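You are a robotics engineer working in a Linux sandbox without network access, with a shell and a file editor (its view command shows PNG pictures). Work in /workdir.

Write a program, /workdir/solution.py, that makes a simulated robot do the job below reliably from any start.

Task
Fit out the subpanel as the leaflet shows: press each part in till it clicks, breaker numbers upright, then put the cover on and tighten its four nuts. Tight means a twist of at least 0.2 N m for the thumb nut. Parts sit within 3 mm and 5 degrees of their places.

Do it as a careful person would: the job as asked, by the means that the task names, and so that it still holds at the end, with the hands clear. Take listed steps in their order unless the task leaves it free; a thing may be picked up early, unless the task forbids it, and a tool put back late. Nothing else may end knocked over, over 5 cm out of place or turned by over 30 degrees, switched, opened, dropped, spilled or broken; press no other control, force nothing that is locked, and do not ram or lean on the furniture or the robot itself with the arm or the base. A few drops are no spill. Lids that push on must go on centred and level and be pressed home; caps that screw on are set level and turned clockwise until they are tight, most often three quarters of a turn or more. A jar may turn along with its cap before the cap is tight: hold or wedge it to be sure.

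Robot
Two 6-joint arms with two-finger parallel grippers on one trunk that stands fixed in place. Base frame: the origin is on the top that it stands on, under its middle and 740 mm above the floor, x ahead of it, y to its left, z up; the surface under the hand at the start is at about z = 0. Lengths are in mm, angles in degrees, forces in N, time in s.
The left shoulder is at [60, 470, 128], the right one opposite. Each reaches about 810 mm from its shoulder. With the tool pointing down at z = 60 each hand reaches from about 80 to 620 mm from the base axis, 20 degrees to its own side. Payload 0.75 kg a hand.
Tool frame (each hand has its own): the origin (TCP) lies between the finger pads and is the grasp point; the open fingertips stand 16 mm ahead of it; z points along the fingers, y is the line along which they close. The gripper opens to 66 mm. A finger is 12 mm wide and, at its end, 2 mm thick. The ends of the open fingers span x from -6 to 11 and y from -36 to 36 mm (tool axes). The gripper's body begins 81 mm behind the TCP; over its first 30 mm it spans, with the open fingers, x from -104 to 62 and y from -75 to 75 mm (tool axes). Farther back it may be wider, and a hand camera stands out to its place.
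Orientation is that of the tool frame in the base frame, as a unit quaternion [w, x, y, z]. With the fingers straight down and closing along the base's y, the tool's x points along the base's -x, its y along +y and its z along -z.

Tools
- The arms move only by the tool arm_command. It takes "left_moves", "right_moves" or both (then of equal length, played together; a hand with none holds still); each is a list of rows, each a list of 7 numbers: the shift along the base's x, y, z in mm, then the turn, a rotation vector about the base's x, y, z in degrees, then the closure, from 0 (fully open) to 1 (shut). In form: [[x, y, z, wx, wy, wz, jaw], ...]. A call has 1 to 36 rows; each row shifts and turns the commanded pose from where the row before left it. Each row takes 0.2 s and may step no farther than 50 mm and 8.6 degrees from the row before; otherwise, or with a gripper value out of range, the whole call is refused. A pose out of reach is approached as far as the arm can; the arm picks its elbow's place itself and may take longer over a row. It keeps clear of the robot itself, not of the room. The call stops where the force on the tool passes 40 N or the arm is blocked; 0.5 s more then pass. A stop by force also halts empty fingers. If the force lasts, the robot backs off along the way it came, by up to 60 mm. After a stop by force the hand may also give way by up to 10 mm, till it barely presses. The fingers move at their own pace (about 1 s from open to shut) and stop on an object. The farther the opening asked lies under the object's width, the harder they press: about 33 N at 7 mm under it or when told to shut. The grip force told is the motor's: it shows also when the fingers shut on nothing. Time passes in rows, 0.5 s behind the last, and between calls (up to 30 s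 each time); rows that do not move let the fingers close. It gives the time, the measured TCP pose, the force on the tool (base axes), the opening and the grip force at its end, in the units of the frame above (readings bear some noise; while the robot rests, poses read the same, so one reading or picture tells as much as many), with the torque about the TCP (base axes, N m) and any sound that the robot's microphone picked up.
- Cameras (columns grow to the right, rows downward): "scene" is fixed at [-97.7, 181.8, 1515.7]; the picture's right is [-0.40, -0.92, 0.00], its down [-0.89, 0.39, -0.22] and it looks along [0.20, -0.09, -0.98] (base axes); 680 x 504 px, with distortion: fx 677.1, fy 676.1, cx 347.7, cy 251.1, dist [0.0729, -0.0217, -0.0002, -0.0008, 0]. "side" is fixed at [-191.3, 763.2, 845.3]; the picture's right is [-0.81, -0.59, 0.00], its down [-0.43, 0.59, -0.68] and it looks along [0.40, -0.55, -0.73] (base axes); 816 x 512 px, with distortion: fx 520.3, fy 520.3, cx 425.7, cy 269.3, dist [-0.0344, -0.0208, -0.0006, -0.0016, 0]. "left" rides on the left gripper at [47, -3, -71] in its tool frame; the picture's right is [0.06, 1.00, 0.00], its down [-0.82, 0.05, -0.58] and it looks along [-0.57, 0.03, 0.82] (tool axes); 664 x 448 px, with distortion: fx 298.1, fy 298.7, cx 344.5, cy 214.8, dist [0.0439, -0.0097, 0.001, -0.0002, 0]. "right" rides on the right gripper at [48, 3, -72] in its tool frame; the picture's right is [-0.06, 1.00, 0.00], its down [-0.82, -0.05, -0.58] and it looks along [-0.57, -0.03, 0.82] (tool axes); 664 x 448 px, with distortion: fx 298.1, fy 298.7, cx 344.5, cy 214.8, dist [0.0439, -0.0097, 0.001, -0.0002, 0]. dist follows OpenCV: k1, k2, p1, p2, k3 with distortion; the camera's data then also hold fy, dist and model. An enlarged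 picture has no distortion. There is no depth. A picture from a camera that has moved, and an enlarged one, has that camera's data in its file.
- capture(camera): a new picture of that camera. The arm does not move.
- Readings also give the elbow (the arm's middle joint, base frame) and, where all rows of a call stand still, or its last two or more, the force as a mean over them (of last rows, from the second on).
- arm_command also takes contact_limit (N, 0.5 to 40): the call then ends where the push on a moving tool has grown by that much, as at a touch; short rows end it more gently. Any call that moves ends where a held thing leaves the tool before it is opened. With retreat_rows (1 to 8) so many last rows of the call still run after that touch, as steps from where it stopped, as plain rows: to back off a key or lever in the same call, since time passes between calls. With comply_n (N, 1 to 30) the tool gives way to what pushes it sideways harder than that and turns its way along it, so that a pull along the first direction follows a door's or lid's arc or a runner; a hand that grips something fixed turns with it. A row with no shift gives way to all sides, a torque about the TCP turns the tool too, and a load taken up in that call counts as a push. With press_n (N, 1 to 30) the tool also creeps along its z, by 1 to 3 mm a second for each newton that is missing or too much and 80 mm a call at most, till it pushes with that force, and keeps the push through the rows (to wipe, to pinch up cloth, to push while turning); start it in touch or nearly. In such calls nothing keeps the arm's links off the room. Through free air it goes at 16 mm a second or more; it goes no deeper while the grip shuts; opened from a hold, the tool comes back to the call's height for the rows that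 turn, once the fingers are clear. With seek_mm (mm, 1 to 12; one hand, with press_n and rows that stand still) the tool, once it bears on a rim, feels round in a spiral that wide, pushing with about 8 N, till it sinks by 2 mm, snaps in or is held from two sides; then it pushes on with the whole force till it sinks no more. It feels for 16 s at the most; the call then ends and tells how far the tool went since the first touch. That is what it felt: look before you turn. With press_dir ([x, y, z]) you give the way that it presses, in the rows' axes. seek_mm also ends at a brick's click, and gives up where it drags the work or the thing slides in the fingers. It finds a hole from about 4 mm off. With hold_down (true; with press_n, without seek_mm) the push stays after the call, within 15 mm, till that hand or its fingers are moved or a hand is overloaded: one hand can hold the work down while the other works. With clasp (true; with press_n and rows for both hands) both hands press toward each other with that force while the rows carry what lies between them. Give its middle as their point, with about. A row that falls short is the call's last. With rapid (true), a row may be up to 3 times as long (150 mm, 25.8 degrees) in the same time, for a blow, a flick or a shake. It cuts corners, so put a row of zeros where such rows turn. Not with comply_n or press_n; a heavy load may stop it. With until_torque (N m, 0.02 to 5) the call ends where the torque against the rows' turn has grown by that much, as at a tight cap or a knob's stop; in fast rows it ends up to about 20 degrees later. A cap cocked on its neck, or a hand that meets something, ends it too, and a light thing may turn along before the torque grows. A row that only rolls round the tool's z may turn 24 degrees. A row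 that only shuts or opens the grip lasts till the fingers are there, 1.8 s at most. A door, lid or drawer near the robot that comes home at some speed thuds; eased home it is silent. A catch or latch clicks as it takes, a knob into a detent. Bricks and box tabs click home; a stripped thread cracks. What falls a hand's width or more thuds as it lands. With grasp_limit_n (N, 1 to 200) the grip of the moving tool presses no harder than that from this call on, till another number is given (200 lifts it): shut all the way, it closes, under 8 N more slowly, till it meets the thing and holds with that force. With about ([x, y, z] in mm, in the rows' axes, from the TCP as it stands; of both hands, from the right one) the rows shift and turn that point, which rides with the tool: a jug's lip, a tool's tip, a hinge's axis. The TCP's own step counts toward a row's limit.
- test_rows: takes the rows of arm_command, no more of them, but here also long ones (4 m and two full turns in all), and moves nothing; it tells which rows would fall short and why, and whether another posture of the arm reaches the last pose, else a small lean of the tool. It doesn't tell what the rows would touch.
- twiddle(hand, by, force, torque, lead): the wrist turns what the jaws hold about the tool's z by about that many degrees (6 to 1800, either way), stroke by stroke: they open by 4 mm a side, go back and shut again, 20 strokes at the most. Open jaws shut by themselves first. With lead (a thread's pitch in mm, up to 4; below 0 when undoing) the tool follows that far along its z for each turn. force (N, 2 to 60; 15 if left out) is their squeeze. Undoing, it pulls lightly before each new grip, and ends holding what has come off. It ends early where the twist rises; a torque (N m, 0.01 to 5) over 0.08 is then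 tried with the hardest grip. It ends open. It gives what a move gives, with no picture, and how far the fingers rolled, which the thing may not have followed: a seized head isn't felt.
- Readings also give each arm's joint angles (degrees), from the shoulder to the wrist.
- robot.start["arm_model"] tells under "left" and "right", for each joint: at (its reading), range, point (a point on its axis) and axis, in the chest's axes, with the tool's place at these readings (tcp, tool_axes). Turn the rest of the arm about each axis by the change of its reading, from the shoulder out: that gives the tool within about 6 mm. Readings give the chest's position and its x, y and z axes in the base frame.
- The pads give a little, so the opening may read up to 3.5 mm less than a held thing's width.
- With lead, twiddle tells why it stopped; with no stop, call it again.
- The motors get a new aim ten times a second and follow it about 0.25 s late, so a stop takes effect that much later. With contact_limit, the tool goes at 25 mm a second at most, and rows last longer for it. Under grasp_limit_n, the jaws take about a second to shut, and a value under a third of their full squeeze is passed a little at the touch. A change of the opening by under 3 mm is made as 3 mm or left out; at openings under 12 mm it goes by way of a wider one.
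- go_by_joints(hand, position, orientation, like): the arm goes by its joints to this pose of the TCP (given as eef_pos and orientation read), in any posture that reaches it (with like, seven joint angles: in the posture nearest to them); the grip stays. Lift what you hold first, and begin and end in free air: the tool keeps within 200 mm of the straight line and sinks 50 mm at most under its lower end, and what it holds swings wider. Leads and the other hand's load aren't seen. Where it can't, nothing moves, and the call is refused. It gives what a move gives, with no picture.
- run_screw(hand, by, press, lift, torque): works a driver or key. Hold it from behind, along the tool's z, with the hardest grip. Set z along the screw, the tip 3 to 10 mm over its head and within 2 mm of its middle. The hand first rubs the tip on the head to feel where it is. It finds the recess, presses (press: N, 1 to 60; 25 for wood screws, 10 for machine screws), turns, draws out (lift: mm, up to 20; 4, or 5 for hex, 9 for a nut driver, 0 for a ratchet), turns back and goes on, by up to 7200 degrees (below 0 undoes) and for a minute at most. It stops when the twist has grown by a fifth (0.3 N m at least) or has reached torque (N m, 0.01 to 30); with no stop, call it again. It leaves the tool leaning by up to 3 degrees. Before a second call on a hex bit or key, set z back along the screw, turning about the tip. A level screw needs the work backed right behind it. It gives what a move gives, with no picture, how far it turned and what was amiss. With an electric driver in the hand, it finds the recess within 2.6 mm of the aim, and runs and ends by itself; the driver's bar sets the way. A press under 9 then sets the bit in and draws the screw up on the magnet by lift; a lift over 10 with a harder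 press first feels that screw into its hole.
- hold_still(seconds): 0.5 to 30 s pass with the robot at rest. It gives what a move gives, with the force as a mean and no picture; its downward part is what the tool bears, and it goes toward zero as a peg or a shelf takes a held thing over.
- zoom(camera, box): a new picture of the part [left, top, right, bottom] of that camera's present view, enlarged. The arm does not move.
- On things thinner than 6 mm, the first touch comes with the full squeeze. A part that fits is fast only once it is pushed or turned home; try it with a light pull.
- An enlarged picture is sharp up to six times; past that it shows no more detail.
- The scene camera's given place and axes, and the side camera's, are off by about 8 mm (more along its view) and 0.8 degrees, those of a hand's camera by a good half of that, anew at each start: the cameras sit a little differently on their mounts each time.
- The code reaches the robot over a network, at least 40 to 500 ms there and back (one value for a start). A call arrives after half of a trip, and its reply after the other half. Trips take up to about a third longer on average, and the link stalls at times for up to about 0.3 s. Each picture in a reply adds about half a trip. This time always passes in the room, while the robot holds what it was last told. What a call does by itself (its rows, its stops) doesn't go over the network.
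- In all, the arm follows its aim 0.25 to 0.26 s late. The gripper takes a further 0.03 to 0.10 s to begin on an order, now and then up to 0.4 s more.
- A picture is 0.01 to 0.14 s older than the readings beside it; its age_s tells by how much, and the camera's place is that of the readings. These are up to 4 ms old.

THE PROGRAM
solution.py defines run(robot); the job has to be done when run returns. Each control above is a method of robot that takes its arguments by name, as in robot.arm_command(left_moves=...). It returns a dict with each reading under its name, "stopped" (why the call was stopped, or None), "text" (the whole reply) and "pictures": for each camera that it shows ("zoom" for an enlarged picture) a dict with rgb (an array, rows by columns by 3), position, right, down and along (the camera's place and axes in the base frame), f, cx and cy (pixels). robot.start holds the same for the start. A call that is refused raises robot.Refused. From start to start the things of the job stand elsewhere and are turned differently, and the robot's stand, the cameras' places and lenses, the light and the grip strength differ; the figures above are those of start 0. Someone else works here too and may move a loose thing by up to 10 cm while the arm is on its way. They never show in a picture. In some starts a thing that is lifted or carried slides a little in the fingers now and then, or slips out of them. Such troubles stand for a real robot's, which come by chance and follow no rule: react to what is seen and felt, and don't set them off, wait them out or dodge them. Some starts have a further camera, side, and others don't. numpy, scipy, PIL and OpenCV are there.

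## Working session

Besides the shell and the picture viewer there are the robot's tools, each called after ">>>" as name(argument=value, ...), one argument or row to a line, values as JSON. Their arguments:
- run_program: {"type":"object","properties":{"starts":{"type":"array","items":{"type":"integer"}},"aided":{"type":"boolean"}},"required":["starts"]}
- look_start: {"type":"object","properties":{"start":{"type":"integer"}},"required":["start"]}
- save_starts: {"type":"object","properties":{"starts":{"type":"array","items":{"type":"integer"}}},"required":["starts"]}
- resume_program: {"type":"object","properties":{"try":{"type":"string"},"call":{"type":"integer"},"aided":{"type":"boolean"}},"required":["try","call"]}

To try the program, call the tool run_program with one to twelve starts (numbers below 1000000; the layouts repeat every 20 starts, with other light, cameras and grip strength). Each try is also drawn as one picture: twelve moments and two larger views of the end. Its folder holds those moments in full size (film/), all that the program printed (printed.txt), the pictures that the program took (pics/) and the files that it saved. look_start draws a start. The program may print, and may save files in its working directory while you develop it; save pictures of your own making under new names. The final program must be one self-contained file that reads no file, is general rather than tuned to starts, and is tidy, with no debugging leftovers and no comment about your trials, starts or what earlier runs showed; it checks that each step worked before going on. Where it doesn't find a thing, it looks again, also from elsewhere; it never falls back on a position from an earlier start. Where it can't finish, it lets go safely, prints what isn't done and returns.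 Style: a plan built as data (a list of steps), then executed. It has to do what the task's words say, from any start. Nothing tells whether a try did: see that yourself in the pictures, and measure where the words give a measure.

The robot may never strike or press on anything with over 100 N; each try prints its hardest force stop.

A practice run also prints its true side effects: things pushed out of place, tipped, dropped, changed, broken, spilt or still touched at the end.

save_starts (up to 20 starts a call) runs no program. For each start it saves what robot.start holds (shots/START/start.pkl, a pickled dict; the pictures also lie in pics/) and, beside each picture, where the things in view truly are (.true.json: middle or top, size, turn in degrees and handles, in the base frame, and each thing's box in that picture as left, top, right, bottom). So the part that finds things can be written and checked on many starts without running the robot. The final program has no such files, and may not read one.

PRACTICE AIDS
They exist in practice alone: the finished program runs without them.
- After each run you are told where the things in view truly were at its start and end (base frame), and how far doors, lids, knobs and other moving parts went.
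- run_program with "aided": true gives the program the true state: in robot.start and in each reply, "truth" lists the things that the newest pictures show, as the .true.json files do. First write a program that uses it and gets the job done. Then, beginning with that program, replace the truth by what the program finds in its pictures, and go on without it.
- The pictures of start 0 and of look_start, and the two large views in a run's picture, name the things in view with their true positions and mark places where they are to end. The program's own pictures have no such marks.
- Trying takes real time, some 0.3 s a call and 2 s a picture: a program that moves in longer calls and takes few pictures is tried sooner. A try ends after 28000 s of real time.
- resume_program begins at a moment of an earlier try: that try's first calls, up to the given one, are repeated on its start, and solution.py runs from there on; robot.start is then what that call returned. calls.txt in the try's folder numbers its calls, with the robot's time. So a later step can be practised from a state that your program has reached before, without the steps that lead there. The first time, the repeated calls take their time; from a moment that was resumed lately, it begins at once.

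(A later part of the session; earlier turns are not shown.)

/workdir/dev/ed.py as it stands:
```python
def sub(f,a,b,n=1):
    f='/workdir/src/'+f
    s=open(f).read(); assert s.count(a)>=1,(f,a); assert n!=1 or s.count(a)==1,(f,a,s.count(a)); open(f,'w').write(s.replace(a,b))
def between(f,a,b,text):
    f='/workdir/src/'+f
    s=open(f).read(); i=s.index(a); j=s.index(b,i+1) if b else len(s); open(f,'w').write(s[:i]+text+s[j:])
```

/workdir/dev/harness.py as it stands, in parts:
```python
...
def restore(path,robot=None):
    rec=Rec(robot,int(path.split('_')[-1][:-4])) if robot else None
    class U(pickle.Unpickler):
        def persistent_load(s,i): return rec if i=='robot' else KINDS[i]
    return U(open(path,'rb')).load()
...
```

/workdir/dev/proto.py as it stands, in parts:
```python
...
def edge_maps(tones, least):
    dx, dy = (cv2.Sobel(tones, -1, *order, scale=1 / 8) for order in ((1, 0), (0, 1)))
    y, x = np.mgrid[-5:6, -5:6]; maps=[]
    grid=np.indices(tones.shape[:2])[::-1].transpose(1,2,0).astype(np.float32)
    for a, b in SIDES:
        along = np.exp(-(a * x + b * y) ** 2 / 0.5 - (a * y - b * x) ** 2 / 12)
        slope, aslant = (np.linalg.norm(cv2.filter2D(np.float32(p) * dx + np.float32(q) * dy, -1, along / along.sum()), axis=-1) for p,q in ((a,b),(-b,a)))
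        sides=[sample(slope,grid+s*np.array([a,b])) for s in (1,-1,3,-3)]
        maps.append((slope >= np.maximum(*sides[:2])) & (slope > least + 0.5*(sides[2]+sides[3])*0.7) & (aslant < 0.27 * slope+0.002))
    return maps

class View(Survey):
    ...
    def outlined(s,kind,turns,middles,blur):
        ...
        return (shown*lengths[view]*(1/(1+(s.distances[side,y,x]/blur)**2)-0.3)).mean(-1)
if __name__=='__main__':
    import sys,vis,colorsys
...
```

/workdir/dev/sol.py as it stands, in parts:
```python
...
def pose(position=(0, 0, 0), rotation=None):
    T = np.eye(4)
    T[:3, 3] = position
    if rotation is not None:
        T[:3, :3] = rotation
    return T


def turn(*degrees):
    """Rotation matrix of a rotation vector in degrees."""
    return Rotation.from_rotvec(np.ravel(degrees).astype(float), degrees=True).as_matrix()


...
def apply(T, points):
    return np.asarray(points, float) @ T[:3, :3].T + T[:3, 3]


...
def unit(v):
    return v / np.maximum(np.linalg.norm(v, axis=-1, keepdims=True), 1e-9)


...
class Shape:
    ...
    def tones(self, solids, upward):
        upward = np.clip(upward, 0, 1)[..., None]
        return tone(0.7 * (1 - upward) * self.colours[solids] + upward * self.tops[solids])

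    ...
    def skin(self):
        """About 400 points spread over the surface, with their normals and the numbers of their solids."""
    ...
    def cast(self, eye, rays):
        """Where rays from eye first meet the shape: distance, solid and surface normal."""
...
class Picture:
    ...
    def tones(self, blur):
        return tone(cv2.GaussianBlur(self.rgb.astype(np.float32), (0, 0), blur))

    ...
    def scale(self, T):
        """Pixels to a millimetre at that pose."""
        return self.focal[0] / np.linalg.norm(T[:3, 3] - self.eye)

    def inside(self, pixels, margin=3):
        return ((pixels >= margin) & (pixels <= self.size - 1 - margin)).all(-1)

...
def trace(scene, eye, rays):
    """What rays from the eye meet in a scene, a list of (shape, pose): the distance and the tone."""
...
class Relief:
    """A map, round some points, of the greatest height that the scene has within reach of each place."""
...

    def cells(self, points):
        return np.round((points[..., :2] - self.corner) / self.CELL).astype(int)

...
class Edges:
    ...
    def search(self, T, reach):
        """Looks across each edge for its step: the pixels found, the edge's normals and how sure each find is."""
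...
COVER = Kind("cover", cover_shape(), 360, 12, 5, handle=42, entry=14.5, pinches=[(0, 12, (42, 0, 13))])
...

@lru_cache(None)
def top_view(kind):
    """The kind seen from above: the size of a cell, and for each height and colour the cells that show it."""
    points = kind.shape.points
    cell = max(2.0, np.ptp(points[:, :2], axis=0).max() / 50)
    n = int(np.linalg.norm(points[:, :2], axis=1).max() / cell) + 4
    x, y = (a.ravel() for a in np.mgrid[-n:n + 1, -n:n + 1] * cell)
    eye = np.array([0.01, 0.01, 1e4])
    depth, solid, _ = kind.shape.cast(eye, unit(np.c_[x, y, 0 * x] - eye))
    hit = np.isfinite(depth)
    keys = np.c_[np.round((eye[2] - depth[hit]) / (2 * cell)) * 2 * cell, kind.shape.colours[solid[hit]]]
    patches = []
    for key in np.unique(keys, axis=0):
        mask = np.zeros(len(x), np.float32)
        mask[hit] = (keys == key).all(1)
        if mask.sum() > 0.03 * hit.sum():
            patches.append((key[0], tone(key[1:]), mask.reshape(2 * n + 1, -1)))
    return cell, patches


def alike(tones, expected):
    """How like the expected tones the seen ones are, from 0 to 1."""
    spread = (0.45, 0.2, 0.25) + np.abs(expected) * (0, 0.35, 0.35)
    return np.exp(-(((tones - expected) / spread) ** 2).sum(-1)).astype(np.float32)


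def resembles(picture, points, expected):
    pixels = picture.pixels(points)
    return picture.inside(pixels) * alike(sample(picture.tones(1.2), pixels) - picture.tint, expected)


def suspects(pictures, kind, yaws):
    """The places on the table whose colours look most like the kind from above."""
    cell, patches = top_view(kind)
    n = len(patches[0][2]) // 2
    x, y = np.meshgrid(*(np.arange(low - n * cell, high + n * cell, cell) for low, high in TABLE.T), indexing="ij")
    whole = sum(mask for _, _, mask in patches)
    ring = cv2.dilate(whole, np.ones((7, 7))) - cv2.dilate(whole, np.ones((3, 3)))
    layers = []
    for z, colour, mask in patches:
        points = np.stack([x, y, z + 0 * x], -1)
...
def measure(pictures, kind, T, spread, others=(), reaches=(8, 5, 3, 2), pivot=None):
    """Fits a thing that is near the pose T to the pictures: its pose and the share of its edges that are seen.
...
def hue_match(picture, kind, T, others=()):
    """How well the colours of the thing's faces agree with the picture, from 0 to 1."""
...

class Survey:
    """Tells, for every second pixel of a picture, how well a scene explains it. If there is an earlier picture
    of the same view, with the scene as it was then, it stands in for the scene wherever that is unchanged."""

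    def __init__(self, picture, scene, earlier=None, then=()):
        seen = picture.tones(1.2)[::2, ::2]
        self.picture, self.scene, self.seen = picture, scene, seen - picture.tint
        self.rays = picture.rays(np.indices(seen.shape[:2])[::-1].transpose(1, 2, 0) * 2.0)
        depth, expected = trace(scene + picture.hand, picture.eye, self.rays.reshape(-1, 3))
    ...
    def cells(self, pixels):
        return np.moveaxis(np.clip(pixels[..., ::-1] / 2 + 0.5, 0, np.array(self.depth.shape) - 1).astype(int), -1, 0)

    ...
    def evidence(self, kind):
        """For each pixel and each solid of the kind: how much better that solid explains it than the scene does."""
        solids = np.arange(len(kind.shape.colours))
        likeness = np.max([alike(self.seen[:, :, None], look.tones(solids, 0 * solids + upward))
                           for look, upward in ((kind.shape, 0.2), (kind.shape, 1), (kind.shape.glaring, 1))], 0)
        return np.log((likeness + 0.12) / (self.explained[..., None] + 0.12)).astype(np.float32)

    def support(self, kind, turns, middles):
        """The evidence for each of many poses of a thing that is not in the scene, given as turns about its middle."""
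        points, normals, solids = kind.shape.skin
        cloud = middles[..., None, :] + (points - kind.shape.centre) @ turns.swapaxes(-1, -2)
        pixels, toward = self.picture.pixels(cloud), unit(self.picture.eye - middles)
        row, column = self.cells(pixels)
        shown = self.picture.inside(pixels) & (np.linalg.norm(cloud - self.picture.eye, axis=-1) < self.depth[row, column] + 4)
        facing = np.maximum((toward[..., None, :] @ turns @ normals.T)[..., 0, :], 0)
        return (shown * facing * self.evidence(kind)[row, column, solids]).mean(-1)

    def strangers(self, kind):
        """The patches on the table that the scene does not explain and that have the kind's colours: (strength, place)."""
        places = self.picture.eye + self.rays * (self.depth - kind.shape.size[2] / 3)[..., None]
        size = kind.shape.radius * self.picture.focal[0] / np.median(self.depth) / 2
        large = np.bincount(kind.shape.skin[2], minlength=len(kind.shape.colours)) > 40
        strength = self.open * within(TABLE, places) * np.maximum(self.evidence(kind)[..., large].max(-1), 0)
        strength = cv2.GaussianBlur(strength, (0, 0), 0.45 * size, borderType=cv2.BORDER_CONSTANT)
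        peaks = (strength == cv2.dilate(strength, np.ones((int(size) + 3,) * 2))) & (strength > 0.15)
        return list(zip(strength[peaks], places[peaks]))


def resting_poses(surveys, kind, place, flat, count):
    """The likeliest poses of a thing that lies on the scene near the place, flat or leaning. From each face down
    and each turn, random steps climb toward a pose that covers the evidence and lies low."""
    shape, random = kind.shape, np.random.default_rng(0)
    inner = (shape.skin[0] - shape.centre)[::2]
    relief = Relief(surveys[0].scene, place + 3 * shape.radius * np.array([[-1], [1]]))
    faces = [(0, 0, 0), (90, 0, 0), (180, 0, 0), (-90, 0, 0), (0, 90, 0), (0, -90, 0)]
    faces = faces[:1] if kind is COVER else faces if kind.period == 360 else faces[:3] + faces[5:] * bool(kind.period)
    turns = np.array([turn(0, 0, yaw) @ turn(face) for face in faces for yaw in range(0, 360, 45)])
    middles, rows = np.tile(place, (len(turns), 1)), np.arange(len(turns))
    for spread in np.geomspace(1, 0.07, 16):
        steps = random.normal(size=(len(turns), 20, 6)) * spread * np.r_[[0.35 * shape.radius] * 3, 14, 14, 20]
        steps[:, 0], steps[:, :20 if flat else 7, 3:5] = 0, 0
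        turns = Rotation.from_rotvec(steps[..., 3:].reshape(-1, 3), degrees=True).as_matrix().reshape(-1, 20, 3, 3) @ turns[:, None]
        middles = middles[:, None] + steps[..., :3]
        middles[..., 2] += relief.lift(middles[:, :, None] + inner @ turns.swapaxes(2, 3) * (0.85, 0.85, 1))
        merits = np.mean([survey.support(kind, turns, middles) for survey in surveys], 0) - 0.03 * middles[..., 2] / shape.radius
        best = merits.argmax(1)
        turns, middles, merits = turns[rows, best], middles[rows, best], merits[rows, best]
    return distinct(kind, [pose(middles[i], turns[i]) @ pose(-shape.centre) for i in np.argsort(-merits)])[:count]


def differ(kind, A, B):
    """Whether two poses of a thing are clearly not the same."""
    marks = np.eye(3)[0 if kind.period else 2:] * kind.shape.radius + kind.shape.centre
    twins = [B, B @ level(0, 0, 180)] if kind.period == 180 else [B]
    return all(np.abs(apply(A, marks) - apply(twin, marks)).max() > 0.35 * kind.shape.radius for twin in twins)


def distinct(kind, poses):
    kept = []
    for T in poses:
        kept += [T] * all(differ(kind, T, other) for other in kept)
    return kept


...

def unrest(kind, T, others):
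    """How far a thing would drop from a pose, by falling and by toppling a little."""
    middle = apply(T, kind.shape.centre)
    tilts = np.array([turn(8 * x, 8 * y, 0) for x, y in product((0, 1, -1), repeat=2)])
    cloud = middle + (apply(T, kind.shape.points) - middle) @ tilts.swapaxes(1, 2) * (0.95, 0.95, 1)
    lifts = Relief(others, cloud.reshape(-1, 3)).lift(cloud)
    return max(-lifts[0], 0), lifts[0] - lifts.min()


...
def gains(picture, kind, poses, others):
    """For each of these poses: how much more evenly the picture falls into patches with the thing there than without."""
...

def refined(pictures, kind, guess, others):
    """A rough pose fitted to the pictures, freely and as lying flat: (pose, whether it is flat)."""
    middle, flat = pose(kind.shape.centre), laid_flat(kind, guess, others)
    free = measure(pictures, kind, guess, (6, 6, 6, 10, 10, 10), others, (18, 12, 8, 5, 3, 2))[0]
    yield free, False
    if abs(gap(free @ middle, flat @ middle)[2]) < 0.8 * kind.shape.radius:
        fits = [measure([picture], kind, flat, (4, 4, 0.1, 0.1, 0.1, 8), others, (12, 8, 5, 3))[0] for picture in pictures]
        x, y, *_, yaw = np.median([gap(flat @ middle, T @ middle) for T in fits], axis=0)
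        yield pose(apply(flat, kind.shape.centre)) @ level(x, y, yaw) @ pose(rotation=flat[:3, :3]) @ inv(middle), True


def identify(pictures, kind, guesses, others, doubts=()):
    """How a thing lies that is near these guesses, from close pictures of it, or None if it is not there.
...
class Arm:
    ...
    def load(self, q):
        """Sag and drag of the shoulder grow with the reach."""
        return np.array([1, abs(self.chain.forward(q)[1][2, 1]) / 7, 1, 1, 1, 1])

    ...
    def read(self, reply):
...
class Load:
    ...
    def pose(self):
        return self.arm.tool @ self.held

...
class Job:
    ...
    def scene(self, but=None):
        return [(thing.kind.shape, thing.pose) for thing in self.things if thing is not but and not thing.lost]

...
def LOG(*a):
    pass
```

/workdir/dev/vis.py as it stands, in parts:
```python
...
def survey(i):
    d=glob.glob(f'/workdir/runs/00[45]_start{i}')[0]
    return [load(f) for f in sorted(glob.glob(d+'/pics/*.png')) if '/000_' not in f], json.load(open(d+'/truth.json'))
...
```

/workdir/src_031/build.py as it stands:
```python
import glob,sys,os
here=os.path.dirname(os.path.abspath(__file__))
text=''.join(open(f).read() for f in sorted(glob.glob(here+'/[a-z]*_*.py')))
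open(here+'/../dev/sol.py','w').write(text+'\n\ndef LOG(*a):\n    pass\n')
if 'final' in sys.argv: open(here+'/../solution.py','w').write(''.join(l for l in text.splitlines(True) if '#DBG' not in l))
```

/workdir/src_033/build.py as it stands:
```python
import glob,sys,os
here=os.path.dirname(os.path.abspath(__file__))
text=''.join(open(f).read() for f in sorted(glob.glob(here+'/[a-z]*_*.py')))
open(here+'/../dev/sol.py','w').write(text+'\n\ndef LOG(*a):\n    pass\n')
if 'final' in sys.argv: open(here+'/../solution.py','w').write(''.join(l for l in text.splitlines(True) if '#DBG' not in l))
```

View /tmp/a.png

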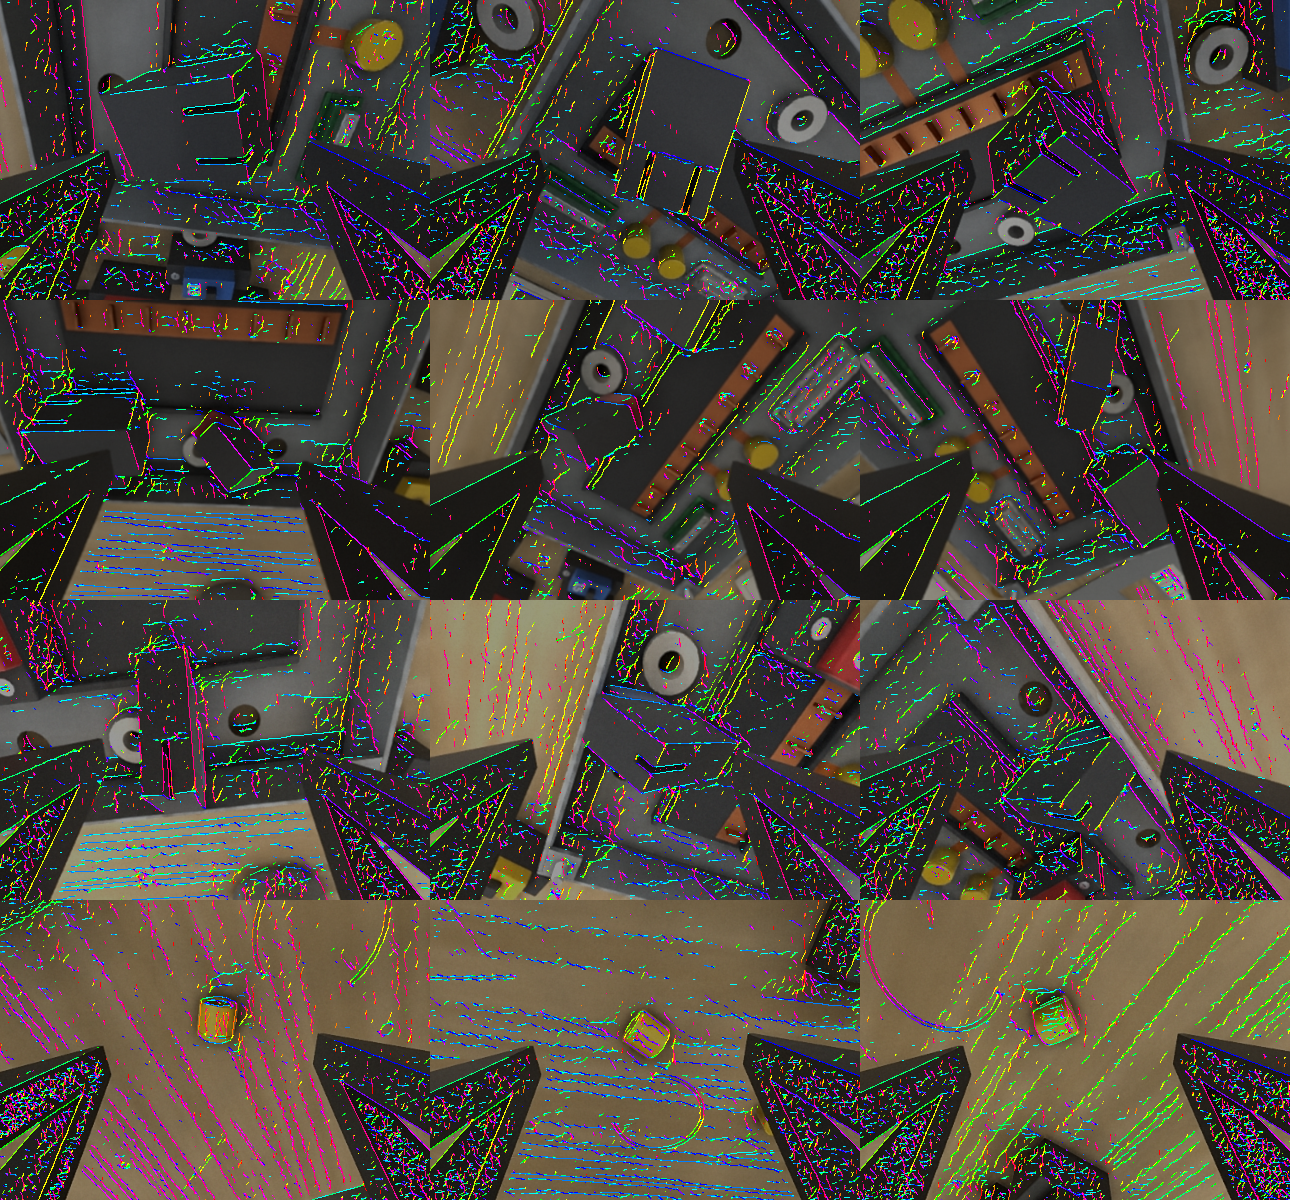

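```bash
cd /workdir/dev; python - <<'E'
s=open('proto.py').read()
s=s.replace("""        maps.append((slope >= np.maximum(*sides[:2])) & (slope > least + 0.5*(sides[2]+sides[3])*0.7) & (aslant < 0.27 * slope+0.002))
""","""        ridge=(slope >= np.maximum(*sides[:2])) & (slope > least + 0.5*(sides[2]+sides[3])*0.7) & (aslant < 0.27 * slope+0.002)
        _,line=cv2.connectedComponents(ridge.astype(np.uint8))
        maps.append(ridge & (np.bincount(line.ravel(),np.minimum(slope,0.05).ravel())[line]>WORTH))
""").replace("SIDES =","WORTH=0.22\nSIDES =")
s=s[:s.index("if __name__")]+'''
def climb(views,kind,place,LAM=1.0,N=20,seed=0):
    shape, random = kind.shape, np.random.default_rng(seed)
    inner = (shape.skin[0] - shape.centre)[::2]
    relief = Relief(views[0].scene, place + 3 * shape.radius * np.array([[-1], [1]]))
    faces = [(0, 0, 0), (90, 0, 0), (180, 0, 0), (-90, 0, 0), (0, 90, 0), (0, -90, 0)]
    faces = faces if kind.period == 360 else faces[:3] + faces[5:] * bool(kind.period)
    turns = np.array([turn(0, 0, yaw) @ turn(face) for face in faces for yaw in range(0, 360, 45)])
    turns = np.vstack([turns, Rotation.random(4*len(turns), random_state=random).as_matrix()]); free=np.arange(len(turns))>=len(turns)//5
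    middles = np.tile(place, (len(turns), 1)); scale=np.mean([v.picture.scale(pose(place)) for v in views]); slack=np.zeros(len(turns))
    for k,spread in enumerate(np.geomspace(1, 0.03, 26)):
        rows=np.arange(len(turns))
        steps = random.normal(size=(len(turns), N, 6)) * spread * np.r_[[0.35 * shape.radius] * 3, 16, 16, 20]
        steps*=random.random(steps.shape)<.7
        steps[:, 0], steps[~free, :, 3:5] = 0, 0
        turns = Rotation.from_rotvec(steps[..., 3:].reshape(-1, 3), degrees=True).as_matrix().reshape(-1, N, 3, 3) @ turns[:, None]
        middles = middles[:, None] + steps[..., :3]
        lift=relief.lift(middles[:, :, None] + inner @ turns.swapaxes(2, 3) * (0.85, 0.85, 1))
        middles[..., 2] += lift-np.clip(lift,-4*free[:,None],4*free[:,None])*(k>10)
        edge=np.mean([v.outlined(kind, turns, middles,1.2+0.15*spread*shape.radius*scale) for v in views], 0)
        colour=np.mean([v.support(kind, turns, middles) for v in views], 0)
        merits = edge+LAM*colour - 0.03 * middles[..., 2] / shape.radius
        best = merits.argmax(1)
        turns, middles, merits,edge,colour = turns[rows, best], middles[rows, best], merits[rows, best],edge[rows,best],colour[rows,best]
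        if k in (5,10,15):
            keep=np.argsort(-merits)[:len(merits)//2+6]; turns,middles,free=turns[keep],middles[keep],free[keep]
    out=[]
    for i in np.argsort(-merits):
        T=pose(middles[i], turns[i]) @ pose(-shape.centre)
        if all(differ(kind,T,o[0]) for o in out): out.append((T,merits[i],edge[i],colour[i]))
    return out
if __name__=='__main__':
    import sys,vis,drops
    ims=[]
    for a in sys.argv[2:]:
        st,n=a.split(':'); d=f'/workdir/runs/033_start{st}'; kind,guesses,others,pics,T0,ok=restore(f'{d}/insp_{n}.pkl'); truth=pickle.load(open(f'{d}/feat_{n}.pkl','rb'))[1]
        t=time.time(); views=[View(p,others) for p in pics]; t1=time.time()
        out=climb(views,kind,apply(guesses[0],kind.shape.centre),float(sys.argv[1]))
        print(a,kind.name[:6],'true',truth[2],' | '.join(f'm{m:.3f} e{e:.3f} c{c:.3f} d{np.linalg.norm(apply(T,kind.shape.centre)-truth[0]):.0f} t{np.degrees(np.arccos(.99999*T[2,2])):.0f}' for T,m,e,c in out[:3]),round(t1-t),round(time.time()-t1),flush=True)
'''
open('proto.py','w').write(s)
E
(python proto.py 0.5 1:597 1:603 1:867 1:1808 1:2104 12:856 12:888 12:1094 > /tmp/o1 2>&1 & python proto.py 0.5 12:1529 12:1540 17:1181 17:937 17:967 9:987 12:377 12:412 > /tmp/o2 2>&1; wait); cat /tmp/o1 /tmp/o2
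```

```text
1:597 double true 157 m0.097 e0.117 c0.011 d2 t158 | m0.087 e0.106 c0.012 d3 t159 | m0.019 e0.032 c0.028 d5 t136 9 28
1:603 double true 157 m0.110 e0.138 c-0.004 d2 t156 | m0.093 e0.119 c-0.001 d2 t158 | m0.033 e0.059 c0.001 d11 t144 9 29
1:867 double true 157 m0.097 e0.118 c0.010 d2 t158 | m0.083 e0.101 c0.014 d2 t156 | m0.019 e0.037 c0.015 d13 t136 10 30
1:1808 yellow true 159 m0.099 e0.128 c-0.009 d4 t161 | m0.070 e0.098 c-0.007 d3 t159 | m0.013 e0.042 c-0.008 d5 t174 11 30
1:2104 yellow true 159 m0.050 e0.076 c-0.002 d1 t159 | m0.032 e0.059 c0.000 d4 t153 | m-0.005 e0.021 c-0.003 d3 t130 12 31
12:856 double true 105 m0.066 e0.088 c0.000 d5 t106 | m0.062 e0.085 c0.000 d5 t105 | m0.026 e0.050 c0.000 d10 t171 10 31
12:888 double true 105 m-0.026 e-0.010 c0.018 d14 t152 | m-0.027 e0.000 c0.000 d164 t115 | m-0.032 e-0.012 c0.018 d28 t146 10 30
12:1094 double true 105 m0.092 e0.110 c0.010 d5 t105 | m0.080 e0.098 c0.011 d5 t106 | m0.013 e0.036 c0.009 d17 t173 11 30
12:1529 red br true 124 m0.058 e0.087 c-0.002 d6 t124 | m0.039 e0.069 c-0.003 d6 t125 | m-0.004 e0.033 c-0.013 d113 t165 7 30
12:1540 red br true 124 m0.093 e0.125 c-0.006 d6 t124 | m0.088 e0.119 c-0.006 d6 t124 | m-0.028 e0.006 c-0.018 d8 t176 10 29
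17:1181 blue b true 134 m0.073 e0.108 c-0.017 d2 t134 | m0.061 e0.095 c-0.017 d2 t136 | m-0.024 e0.020 c-0.038 d51 t169 10 30
17:937 blue b true 134 m0.107 e0.141 c-0.015 d3 t134 | m0.092 e0.126 c-0.014 d3 t133 | m-0.018 e0.019 c-0.028 d12 t146 10 30
17:967 blue b true 134 m-0.025 e0.004 c-0.006 d43 t146 | m-0.026 e-0.001 c0.000 d29 t99 | m-0.036 e0.005 c-0.033 d111 t147 11 37
9:987 blue b true 139 m0.130 e0.135 c0.039 d4 t141 | m0.124 e0.129 c0.039 d4 t140 | m0.006 e0.025 c0.012 d8 t149 10 30
12:377 lug co true 90 m0.237 e0.100 c0.305 d12 t86 | m0.224 e0.083 c0.317 d12 t93 8 17
12:412 lug co true 89 m0.267 e0.132 c0.308 d11 t91 | m0.240 e0.105 c0.307 d11 t91 8 16
```

```bash
cd /workdir/dev; cat > /tmp/e.py <<'E'
import sys; sys.path.insert(0,'/workdir/dev')
from ed import *
between('c_find.py','class Survey:','    def cells(self','''@lru_cache(None)
def contours(kind):
    """Directions all round a thing, and for each 60 points on the edges that show from there: their places about
    the middle, their directions and the share of all edges that they stand for."""
    shape, z, found = kind.shape, np.linspace(-0.995, 0.995, 300), []
    views = np.c_[np.sqrt(1 - z * z)[:, None] * np.c_[np.cos(359 * z), np.sin(359 * z)], z]
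    for eye in shape.centre + views * (150 + 2 * shape.radius):
        points, tangents, _ = shape.outline(eye)
        rays = unit(points - eye)
        across = np.cross(tangents, rays)
        sides = [shape.cast(eye, unit(points + side * unit(across) - eye)) for side in (0.6, -0.6)]
        steps = np.subtract(*(np.c_[np.minimum(depth, 1e4) / 4, normal, shape.colours[solid]] for depth, solid, normal in sides))
        open_to_view = shape.cast(eye, rays)[0] > np.linalg.norm(points - eye, axis=1) - 0.3
        shown = np.flatnonzero(open_to_view & (np.linalg.norm(steps, axis=1) > 1))
        some = shown[np.linspace(0, len(shown) - 1, 60).astype(int)]
        found.append((points[some] - shape.centre, tangents[some], np.linalg.norm(across[some], axis=1) * len(shown) / len(points)))
    return views, *map(np.array, zip(*found))


def lines(tones):
    """For each of twelve directions, the pixels that lie on an edge across it."""
    dx, dy = (cv2.Sobel(tones, -1, *order, scale=1 / 8) for order in ((1, 0), (0, 1)))
    y, x = np.mgrid[-5:6, -5:6]
    for a, b in np.float32([(np.cos(angle), np.sin(angle)) for angle in np.radians(range(0, 180, 15))]):
        along = np.exp(-(a * x + b * y) ** 2 / 0.5 - (a * y - b * x) ** 2 / 12)
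        slope, aslant = (np.sqrt(cv2.filter2D(steps, -1, along / along.sum()) ** 2 @ np.ones(3, np.float32))
                         for steps in (a * dx + b * dy, a * dy - b * dx))
        flanks = [cv2.warpAffine(slope, np.float32([[1, 0, by * a], [0, 1, by * b]]), slope.shape[::-1]) for by in (1, -1, 3, -3)]
        ridge = (slope >= np.maximum(*flanks[:2])) & (slope > 0.006 + 0.35 * sum(flanks[2:])) & (aslant < 0.27 * slope + 0.002)
        line = cv2.connectedComponents(np.uint8(ridge))[1]
        yield ridge & (np.bincount(line.ravel(), np.minimum(slope, 0.05).ravel())[line] > 0.22)


class Survey:
    """Tells, for every second pixel of a picture, how well a scene explains it. If there is an earlier picture
    of the same view, with the scene as it was then, it stands in for the scene wherever that is unchanged."""

    def __init__(self, picture, scene, earlier=None, then=()):
        seen = picture.tones(1.2)[::2, ::2]
        self.picture, self.scene, self.seen = picture, scene, seen - picture.tint
        self.rays = picture.rays(np.indices(seen.shape[:2])[::-1].transpose(1, 2, 0) * 2.0)
        depth, expected = trace(scene + picture.hand, picture.eye, self.rays.reshape(-1, 3))
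        self.depth = np.minimum(depth.reshape(seen.shape[:2]), picture.eye[2] / np.maximum(-self.rays[..., 2], 0.05))
        self.expected = np.float32(expected.reshape(seen.shape))
        shade = np.clip(self.seen - self.expected, (-0.4, 0, 0), 0)
        self.explained = cv2.dilate(alike(self.seen, self.expected + shade), np.ones((3, 3)))
        high = (picture.eye[2] + self.rays[..., 2] * self.depth > 140).astype(np.uint8)
        self.open = cv2.dilate(high, np.ones((9, 9) if picture.hand else (3, 3))) == 0
        if earlier:
            moved = ~np.isclose(trace(then, picture.eye, self.rays.reshape(-1, 3))[0], depth).reshape(seen.shape[:2])
            change = seen - earlier.tones(1.2)[::2, ::2]
            same = np.exp(-(((change - np.median(change, axis=(0, 1))) / 0.1) ** 2).sum(-1))
            self.explained = np.where(cv2.dilate(moved.astype(np.uint8), np.ones((7, 7))), self.explained,
                                      np.maximum(same, 0.5 * self.explained))

    @cached_property
    def to_lines(self):
        """For each direction and pixel, how far away the nearest edge is that the scene does not account for."""
        drawn = cv2.GaussianBlur(cv2.resize(self.expected, self.picture.size), (0, 0), 1.2)
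        return np.array([cv2.distanceTransform(np.uint8(~seen) | cv2.dilate(np.uint8(known), np.ones((7, 7))), cv2.DIST_L2, 3)
                         for seen, known in zip(lines(self.picture.tones(0.7)), lines(drawn))])

''')
between('c_find.py','    def support(self','    def strangers(','''    def sees(self, turns, middles, points):
        """Where these points about a thing's middle show, for each of many poses, and whether they do."""
        cloud = middles[..., None, :] + points @ turns.swapaxes(-1, -2)
        pixels = self.picture.pixels(cloud)
        near = np.sqrt((cloud - self.picture.eye) ** 2 @ np.ones(3)) < self.depth[*self.cells(pixels)] + 4
        return pixels, near & self.picture.inside(pixels)

    def coloured(self, kind, turns, middles):
        """The evidence of the colours for each of many poses of a thing that is not in the scene."""
        points, normals, solids = (column[::4] for column in kind.shape.skin)
        pixels, shown = self.sees(turns, middles, points - kind.shape.centre)
        facing = np.maximum((unit(self.picture.eye - middles)[..., None, :] @ turns @ normals.T)[..., 0, :], 0)
        return (shown * facing * self.evidence(kind)[*self.cells(pixels), solids]).mean(-1)

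    def outlined(self, kind, turns, middles, blur):
        """The evidence of the edges, whatever their tones, that lie within about blur pixels of the thing's."""
        views, points, tangents, shares = contours(kind)
        view = ((self.picture.eye - middles)[..., None, :] @ turns @ views.T)[..., 0, :].argmax(-1)
        pixels, shown = self.sees(turns, middles, points[view])
        along = self.sees(turns, middles, points[view] + tangents[view])[0] - pixels
        direction = np.round(np.arctan2(-along[..., 0], along[..., 1]) * 12 / np.pi).astype(int) % 12
        x, y = np.moveaxis(np.clip(pixels + 0.5, 0, self.picture.size - 1).astype(int), -1, 0)
        return (shown * shares[view] * (1 / (1 + (self.to_lines[direction, y, x] / blur) ** 2) - 0.3)).mean(-1)

''')
sub('c_find.py','self.depth[*self.cells(pixels)]','self.depth[self.cells(pixels)]')
sub('c_find.py','self.evidence(kind)[*self.cells(pixels), solids]','self.evidence(kind)[(*self.cells(pixels), solids)]')
sub('c_find.py','''        return np.moveaxis(np.clip(pixels[..., ::-1] / 2 + 0.5, 0, np.array(self.depth.shape) - 1).astype(int), -1, 0)''',
'''        return tuple(np.clip(pixels[..., 1 - i] / 2 + 0.5, 0, size - 1).astype(int) for i, size in enumerate(self.depth.shape))''')
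between('c_find.py','def resting_poses(','def differ(','''def resting_poses(surveys, kind, place):
    """The likeliest poses of a thing that lies on the scene near the place, flat or leaning. From each face down
    and each turn, random steps climb toward a pose that covers the evidence and lies low."""
    shape, random = kind.shape, np.random.default_rng(0)
    inner, scale = (shape.skin[0] - shape.centre)[::2], np.mean([survey.picture.scale(pose(place)) for survey in surveys])
    relief = Relief(surveys[0].scene, place + 3 * shape.radius * np.array([[-1], [1]]))
    faces = [(0, 0, 0), (90, 0, 0), (180, 0, 0), (-90, 0, 0), (0, 90, 0), (0, -90, 0)]
    faces = faces[:1] if kind is COVER else faces if kind.period == 360 else faces[:3] + faces[5:] * bool(kind.period)
    leans = np.repeat([False, True], [8 * len(faces), 32 * len(faces)])
    turns = np.array([turn(random.normal(size=3) * lean * (6 if kind is COVER else 25)) @ turn(0, 0, 45 * i) @ turn(faces[i // 8 % len(faces)])
                      for i, lean in enumerate(leans)])
    middles = np.tile(place, (len(turns), 1))
    for count, spread in enumerate(np.geomspace(1, 0.02, 28)):
        steps = random.normal(size=(len(turns), 20, 6)) * spread * np.r_[[0.35 * shape.radius] * 3, 16, 16, 20]
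        steps *= random.random(steps.shape) < 0.7
        steps[:, 0], steps[~leans, :, 3:5] = 0, 0
        turns = Rotation.from_rotvec(steps[..., 3:].reshape(-1, 3), degrees=True).as_matrix().reshape(-1, 20, 3, 3) @ turns[:, None]
        middles, play = middles[:, None] + steps[..., :3], 4 * leans[:, None] * (count > 10)
        lifts = relief.lift(middles[:, :, None] + inner @ turns.swapaxes(2, 3) * (0.85, 0.85, 1))
        middles[..., 2] += lifts - np.clip(lifts, -play, play)
        merits = np.mean([survey.outlined(kind, turns, middles, 1.2 + 0.15 * spread * shape.radius * scale)
                          + 0.5 * survey.coloured(kind, turns, middles) for survey in surveys], 0)
        merits += 0.01 * ~leans[:, None] - 0.03 * middles[..., 2] / shape.radius
        rows = np.argsort(-merits.max(1))[:len(turns) // 2 + 6 if count in (4, 9, 14) else None]
        best = rows, merits.argmax(1)[rows]
        turns, middles, leans = turns[best], middles[best], leans[rows]
    poses = [pose(middle, R) @ pose(-shape.centre) for middle, R in zip(middles, turns)]
    return [T for i, T in enumerate(poses) if all(differ(kind, T, other) for other in poses[:i])]


''')
between('c_find.py','def distinct(','def unrest(','')
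between('c_find.py','def refined(',None,'''def identify(pictures, kind, place, others, doubts=()):
    """How a thing lies that is near the place, from close pictures of it, or None if it is not there.
    doubts are poses that it was taken to have when something did not work."""
    surveys, twins = [Survey(picture, others) for picture in pictures], [T for shape, T in others if shape is kind.shape]
    poses = [T for T in resting_poses(surveys, kind, place)[:8] if all(differ(kind, T, twin) for twin in twins)]
    evenness, trials = np.mean([gains(picture, kind, poses, others) for picture in pictures], 0), []
    for T, gain in zip(poses, evenness):
        parts = kind, T[:3, :3], apply(T, kind.shape.centre)
        outline, colour = np.mean([(survey.outlined(*parts, 1.5), survey.coloured(*parts)) for survey in surveys], axis=0)
        edges, hue = np.mean([(measure([picture], kind, T, (1, 1, 0.5, 0.1, 0.1, 0.3), others, (6, 4, 3, 2))[1],
                               hue_match(picture, kind, T, others)) for picture in pictures], axis=0)
        fall, topple = unrest(kind, T, others)
        merit = outline + 0.5 * colour
        trials.append((merit, outline > 0.03, T))
        FEATURES.append((T, outline, colour, edges, hue, gain, fall, topple, merit))  #DBG
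    _, real, T = max(trials, key=lambda trial: trial[0])
    LOG("identify", kind.name, real, np.array(max(FEATURES[-len(trials):], key=lambda f: f[-1])[1:]))  #DBG
    return T if real else None


FEATURES = []  #DBG
''')
E
python /tmp/e.py; python ../src/build.py
python - <<'E'
import re,glob,collections
out=[]
for f in sorted(glob.glob('/workdir/runs/033_start*/log.txt')):
    seen=collections.Counter(); neg=0
    for l in open(f):
        m=re.match(r'#(\d+) GRADE (.*) (True|False) at (\[.*\]) tilt (\d+) yaw (-?\d+) \| truth \((.*), (.*), (.*)\)',l)
        if not m: continue
        k,name,ok,at,tilt,yaw,d,tt,ty=m.groups(); d=float(d)
        if 'start14' in f and int(k)>700: continue
        if d>60:
            neg+=1
            if neg%14!=1: continue
        else:
            key=name,round(float(tt)/30); seen[key]+=1
            if seen[key]>(2 if name=='lug cover' else 1): continue
        out.append(f[len('/workdir/'):-7]+f'insp_{k}.pkl')
old=[l for l in open('/workdir/dev/cases.txt').read().split() if re.search('start(4[0-7]|3[38]|5[238])/',l) or '027_start14' in l]
open('/workdir/dev/cases2.txt','w').write('\n'.join(out+old)); print(len(out),len(old))
E
cat > t_feat.py <<'E'
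"""features of all candidate poses for the saved inspections -> feats3/NAME.pkl"""
from harness import *
from sol import *
import sys,sol
sol.LOG=lambda *a:0
os.makedirs('/workdir/feats3',exist_ok=True)
for f in open('/workdir/dev/cases2.txt').read().split()[int(sys.argv[1])::2]:
    out='/workdir/feats3/'+f[5:].replace('/','_')
    if os.path.exists(out): continue
    kind,guesses,others,pics,T0,ok=restore('/workdir/'+f); t=time.time(); FEATURES.clear()
    if not pics: continue
    identify(pics,kind,apply(guesses[0],kind.shape.centre),others); g='/workdir/'+f.replace('insp','feat')
    pickle.dump((f,kind.name,list(FEATURES),pickle.load(open(g,'rb'))[1] if os.path.exists(g) else None),open(out,'wb')); print(f,kind.name,round(time.time()-t),flush=True)
E
nohup python t_feat.py 0 > /tmp/f0 2>&1 &
nohup python t_feat.py 1 > /tmp/f1 2>&1 &
sleep 100; cat /tmp/f0 /tmp/f1
```

```text
140 38
runs/033_start0/insp_85.pkl bushing 13
runs/033_start0/insp_218.pkl neutral bar 16
runs/033_start0/insp_413.pkl lug cover 17
runs/033_start0/insp_457.pkl lug cover 14
runs/033_start0/insp_500.pkl lug cover 12
runs/033_start0/insp_696.pkl double breaker 23
runs/033_start0/insp_175.pkl neutral bar 16
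runs/033_start0/insp_270.pkl ground bar 16
runs/033_start0/insp_436.pkl lug cover 13
runs/033_start0/insp_479.pkl lug cover 13
runs/033_start0/insp_625.pkl lug cover 13
runs/033_start0/insp_740.pkl double breaker 19
```

```bash
cd /workdir; grep -n "FAILED\|GRADE\|DROP\|righting\|>> arm\|REFUSED" runs/033_start0/log.txt | sed -n '/red breaker/,$p' | head -14 | cut -c1-260; echo; grep "FAILED\|GRADE.*True\|DROP\|righting\|>> arm\|lower\|press \|checkpoint\|route" runs/033_start12/log.txt | tail -32 | cut -c1-200
```

```text
446:#802 DROP red breaker wall [-105.89  -64.82  110.72]
447:#803 FAILED red breaker in slot 3 dropped on purpose
453:#827 GRADE red breaker True at [-18. 109.  13.] tilt 90 yaw 14 | truth (2.1, 90, 87.0) cpu 37
454:#827 righting red breaker left [(np.float64(2.8), 1, 46, array([ 21., 131.,  20.]), array([-0.48, -0.13, -0.87])), (np.float64(2.5), 1, 46, array([465., 501.,  20.]), array([ 0.25,  0.43, -0.87]))]
459:#833 FAILED red breaker in slot 3 the fingers missed the red breaker
465:#857 GRADE red breaker True at [-18. 109.  13.] tilt 90 yaw -165 | truth (2.1, 90, 87.0) cpu 40
466:#857 righting red breaker left [(np.float64(8.0), 1, 46, array([-63., 109.,  19.]), array([ 0.62,  0.16, -0.77])), (np.float64(1.7), 1, 46, array([ 72., 216.,  19.]), array([ 0.56, -0.32, -0.77]))]
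467:#858 >> arm_command None ["left hand out of reach, approached as far as the arm can: row 13 (row 13: the arm would meet the robot's body; short by 4.0 mm and 8.0 degrees)"]
468:#858 FAILED red breaker in slot 3 left hand out of reach, approached as far as the arm can: row 13 (row 13: the arm would meet the robot's body; short by 4.0 mm and 8.0 degrees)
471:#860 righting red breaker left [(np.float64(8.0), 1, 46, array([-63., 109.,  19.]), array([ 0.62,  0.16, -0.77])), (np.float64(1.7), 1, 46, array([ 72., 216.,  19.]), array([ 0.56, -0.32, -0.77]))]
472:#861 >> arm_command None ["left hand out of reach, approached as far as the arm can: row 1 (row 1: the arm would meet the robot's body; short by 5.0 mm and 7.0 degrees)"]
473:#861 FAILED red breaker in slot 3 left hand out of reach, approached as far as the arm can: row 1 (row 1: the arm would meet the robot's body; short by 5.0 mm and 7.0 degrees)
474:#863 REFUSED go_by_joints it found no way there; nothing moved
475:#865 REFUSED go_by_joints it found no way there; nothing moved

#2237 >> arm_command None ["right hand out of reach, approached as far as the arm can: row 10 (row 10: the arm would meet the robot's body; short by 13.0 mm and 8.0 degrees)"]
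#2237 FAILED blue breaker in slot 4 right hand out of reach, approached as far as the arm can: row 10 (row 10: the arm would meet the robot's body; short by 13.0 mm and 8.0 degrees)
#2239 checkpoint failed
#2450 >> arm_command None ["right hand out of reach, approached as far as the arm can: row 10 (row 10: the arm would meet the robot's body; short by 13.0 mm and 7.0 degrees)"]
#2450 FAILED blue breaker in slot 4 right hand out of reach, approached as far as the arm can: row 10 (row 10: the arm would meet the robot's body; short by 13.0 mm and 7.0 degrees)
#2452 checkpoint failed
#2768 righting blue breaker right [(np.float64(2.9), 1, 44, array([ 533., -189.,   21.]), array([ 0.39,  0.28, -0.88])), (np.float64(0.3), 0, 44, array([ 407., -361.,   62.]), array([-0.37,  0.64, -0.
#2791 GRADE blue breaker True at [ 409. -363.   34.] tilt 0 yaw 33 | truth (11.5, 0, -57.0) cpu 32
#2791 route blue breaker right True tilt 16.0 0.29 4.23 [ 363.12 -148.15    7.6 ] [340.03  66.64   0.71]
#2805 lower 4 [ 0.54 -0.86  1.33  0.05 -0.22  0.14] [1.21 1.71 8.37] [0. 0.]
#2806 >> arm_command None ['heard: snap']
#2806 press 19 1.0 -1.0 [ 2.82  4.55 19.6 ] True
#2810 checkpoint yellow breaker in slot 5
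#2810 route yellow breaker right True tilt 8.0 0.05 5.61 [ 235.13 -147.58   -4.38] [340.36  40.14   0.71]
#2817 DROP yellow breaker in [ -70.99 -128.4   111.26]
#2818 FAILED yellow breaker in slot 5 dropped on purpose
#2821 checkpoint failed
#2842 GRADE yellow breaker True at [ 265. -164.   13.] tilt 90 yaw -16 | truth (8.9, 90, 55.0) cpu 41
#2842 righting yellow breaker right [(np.float64(1.2), 1, 46, array([ 306., -164.,   23.]), array([-0.17,  0.05, -0.98])), (np.float64(0.1), 1, 46, array([ 479., -212.,   23.]), array([-0.17,  0.  , -
#2863 GRADE yellow breaker True at [ 440. -224.   13.] tilt 90 yaw 0 | truth (9.5, 90, 71.0) cpu 32
#2863 righting yellow breaker right [(np.float64(9.6), 1, 44, array([ 440., -248.,   24.]), array([-0.  ,  0.5 , -0.87])), (np.float64(0.6), 0, 44, array([ 433., -227.,   62.]), array([-0.64,  0.37, -
#2884 GRADE yellow breaker True at [ 433. -227.   32.] tilt 0 yaw -120 | truth (9.9, 0, 149.0) cpu 32
#2884 route yellow breaker right True tilt 8.0 0.35 5.61 [ 433.12 -227.27 -120.38] [340.36  40.14   0.71]
#2898 >> arm_command None ['heard: pop']
#2900 >> arm_command None ['heard: snap']
#2901 lower 4 [ 6.92  1.15 16.44  1.3  -1.1  -0.19] [ 0.77 -2.28 15.52] [0. 0.]
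#2902 lower 6 [ 7.44  1.56 15.96  1.42 -1.13 -0.29] [ 1.51 -1.47 17.01] [0. 0.]
#2903 >> arm_command None ['heard: pop']
#2903 lower 8 [ 8.76  1.37 14.73  1.34 -1.12 -0.35] [ 1.55 -1.59 18.66] [0. 0.]
#2904 lower 8 [ 9.24  1.94 14.56  1.53 -1.11 -0.46] [ 2.09 -0.81 20.08] [0. 0.]
#2905 >> arm_command None ['heard: snap']
#2908 checkpoint end
```

```bash
cd /workdir && ls && wc -l src/*.py && tail -3 /tmp/f0 /tmp/f1; ls feats3 | wc -l; ps aux | grep t_feat | head
```

```text
dev
feats
feats2
feats3
log.txt
pics
runs
shots
solution.py
src
src_025
src_029
src_031
src_033
start0
    15 src/a0_head.py
   399 src/a_geo.py
   113 src/b_models.py
     5 src/build.py
   339 src/c_find.py
   365 src/d_arm.py
   210 src/e_ways.py
   606 src/f_job.py
    54 src/z_plan.py
  2106 total
45
agent    10529  0.0  0.0   4320  2640 ?        S    02:06   0:00 grep t_feattail: option used in invalid context -- 3
```

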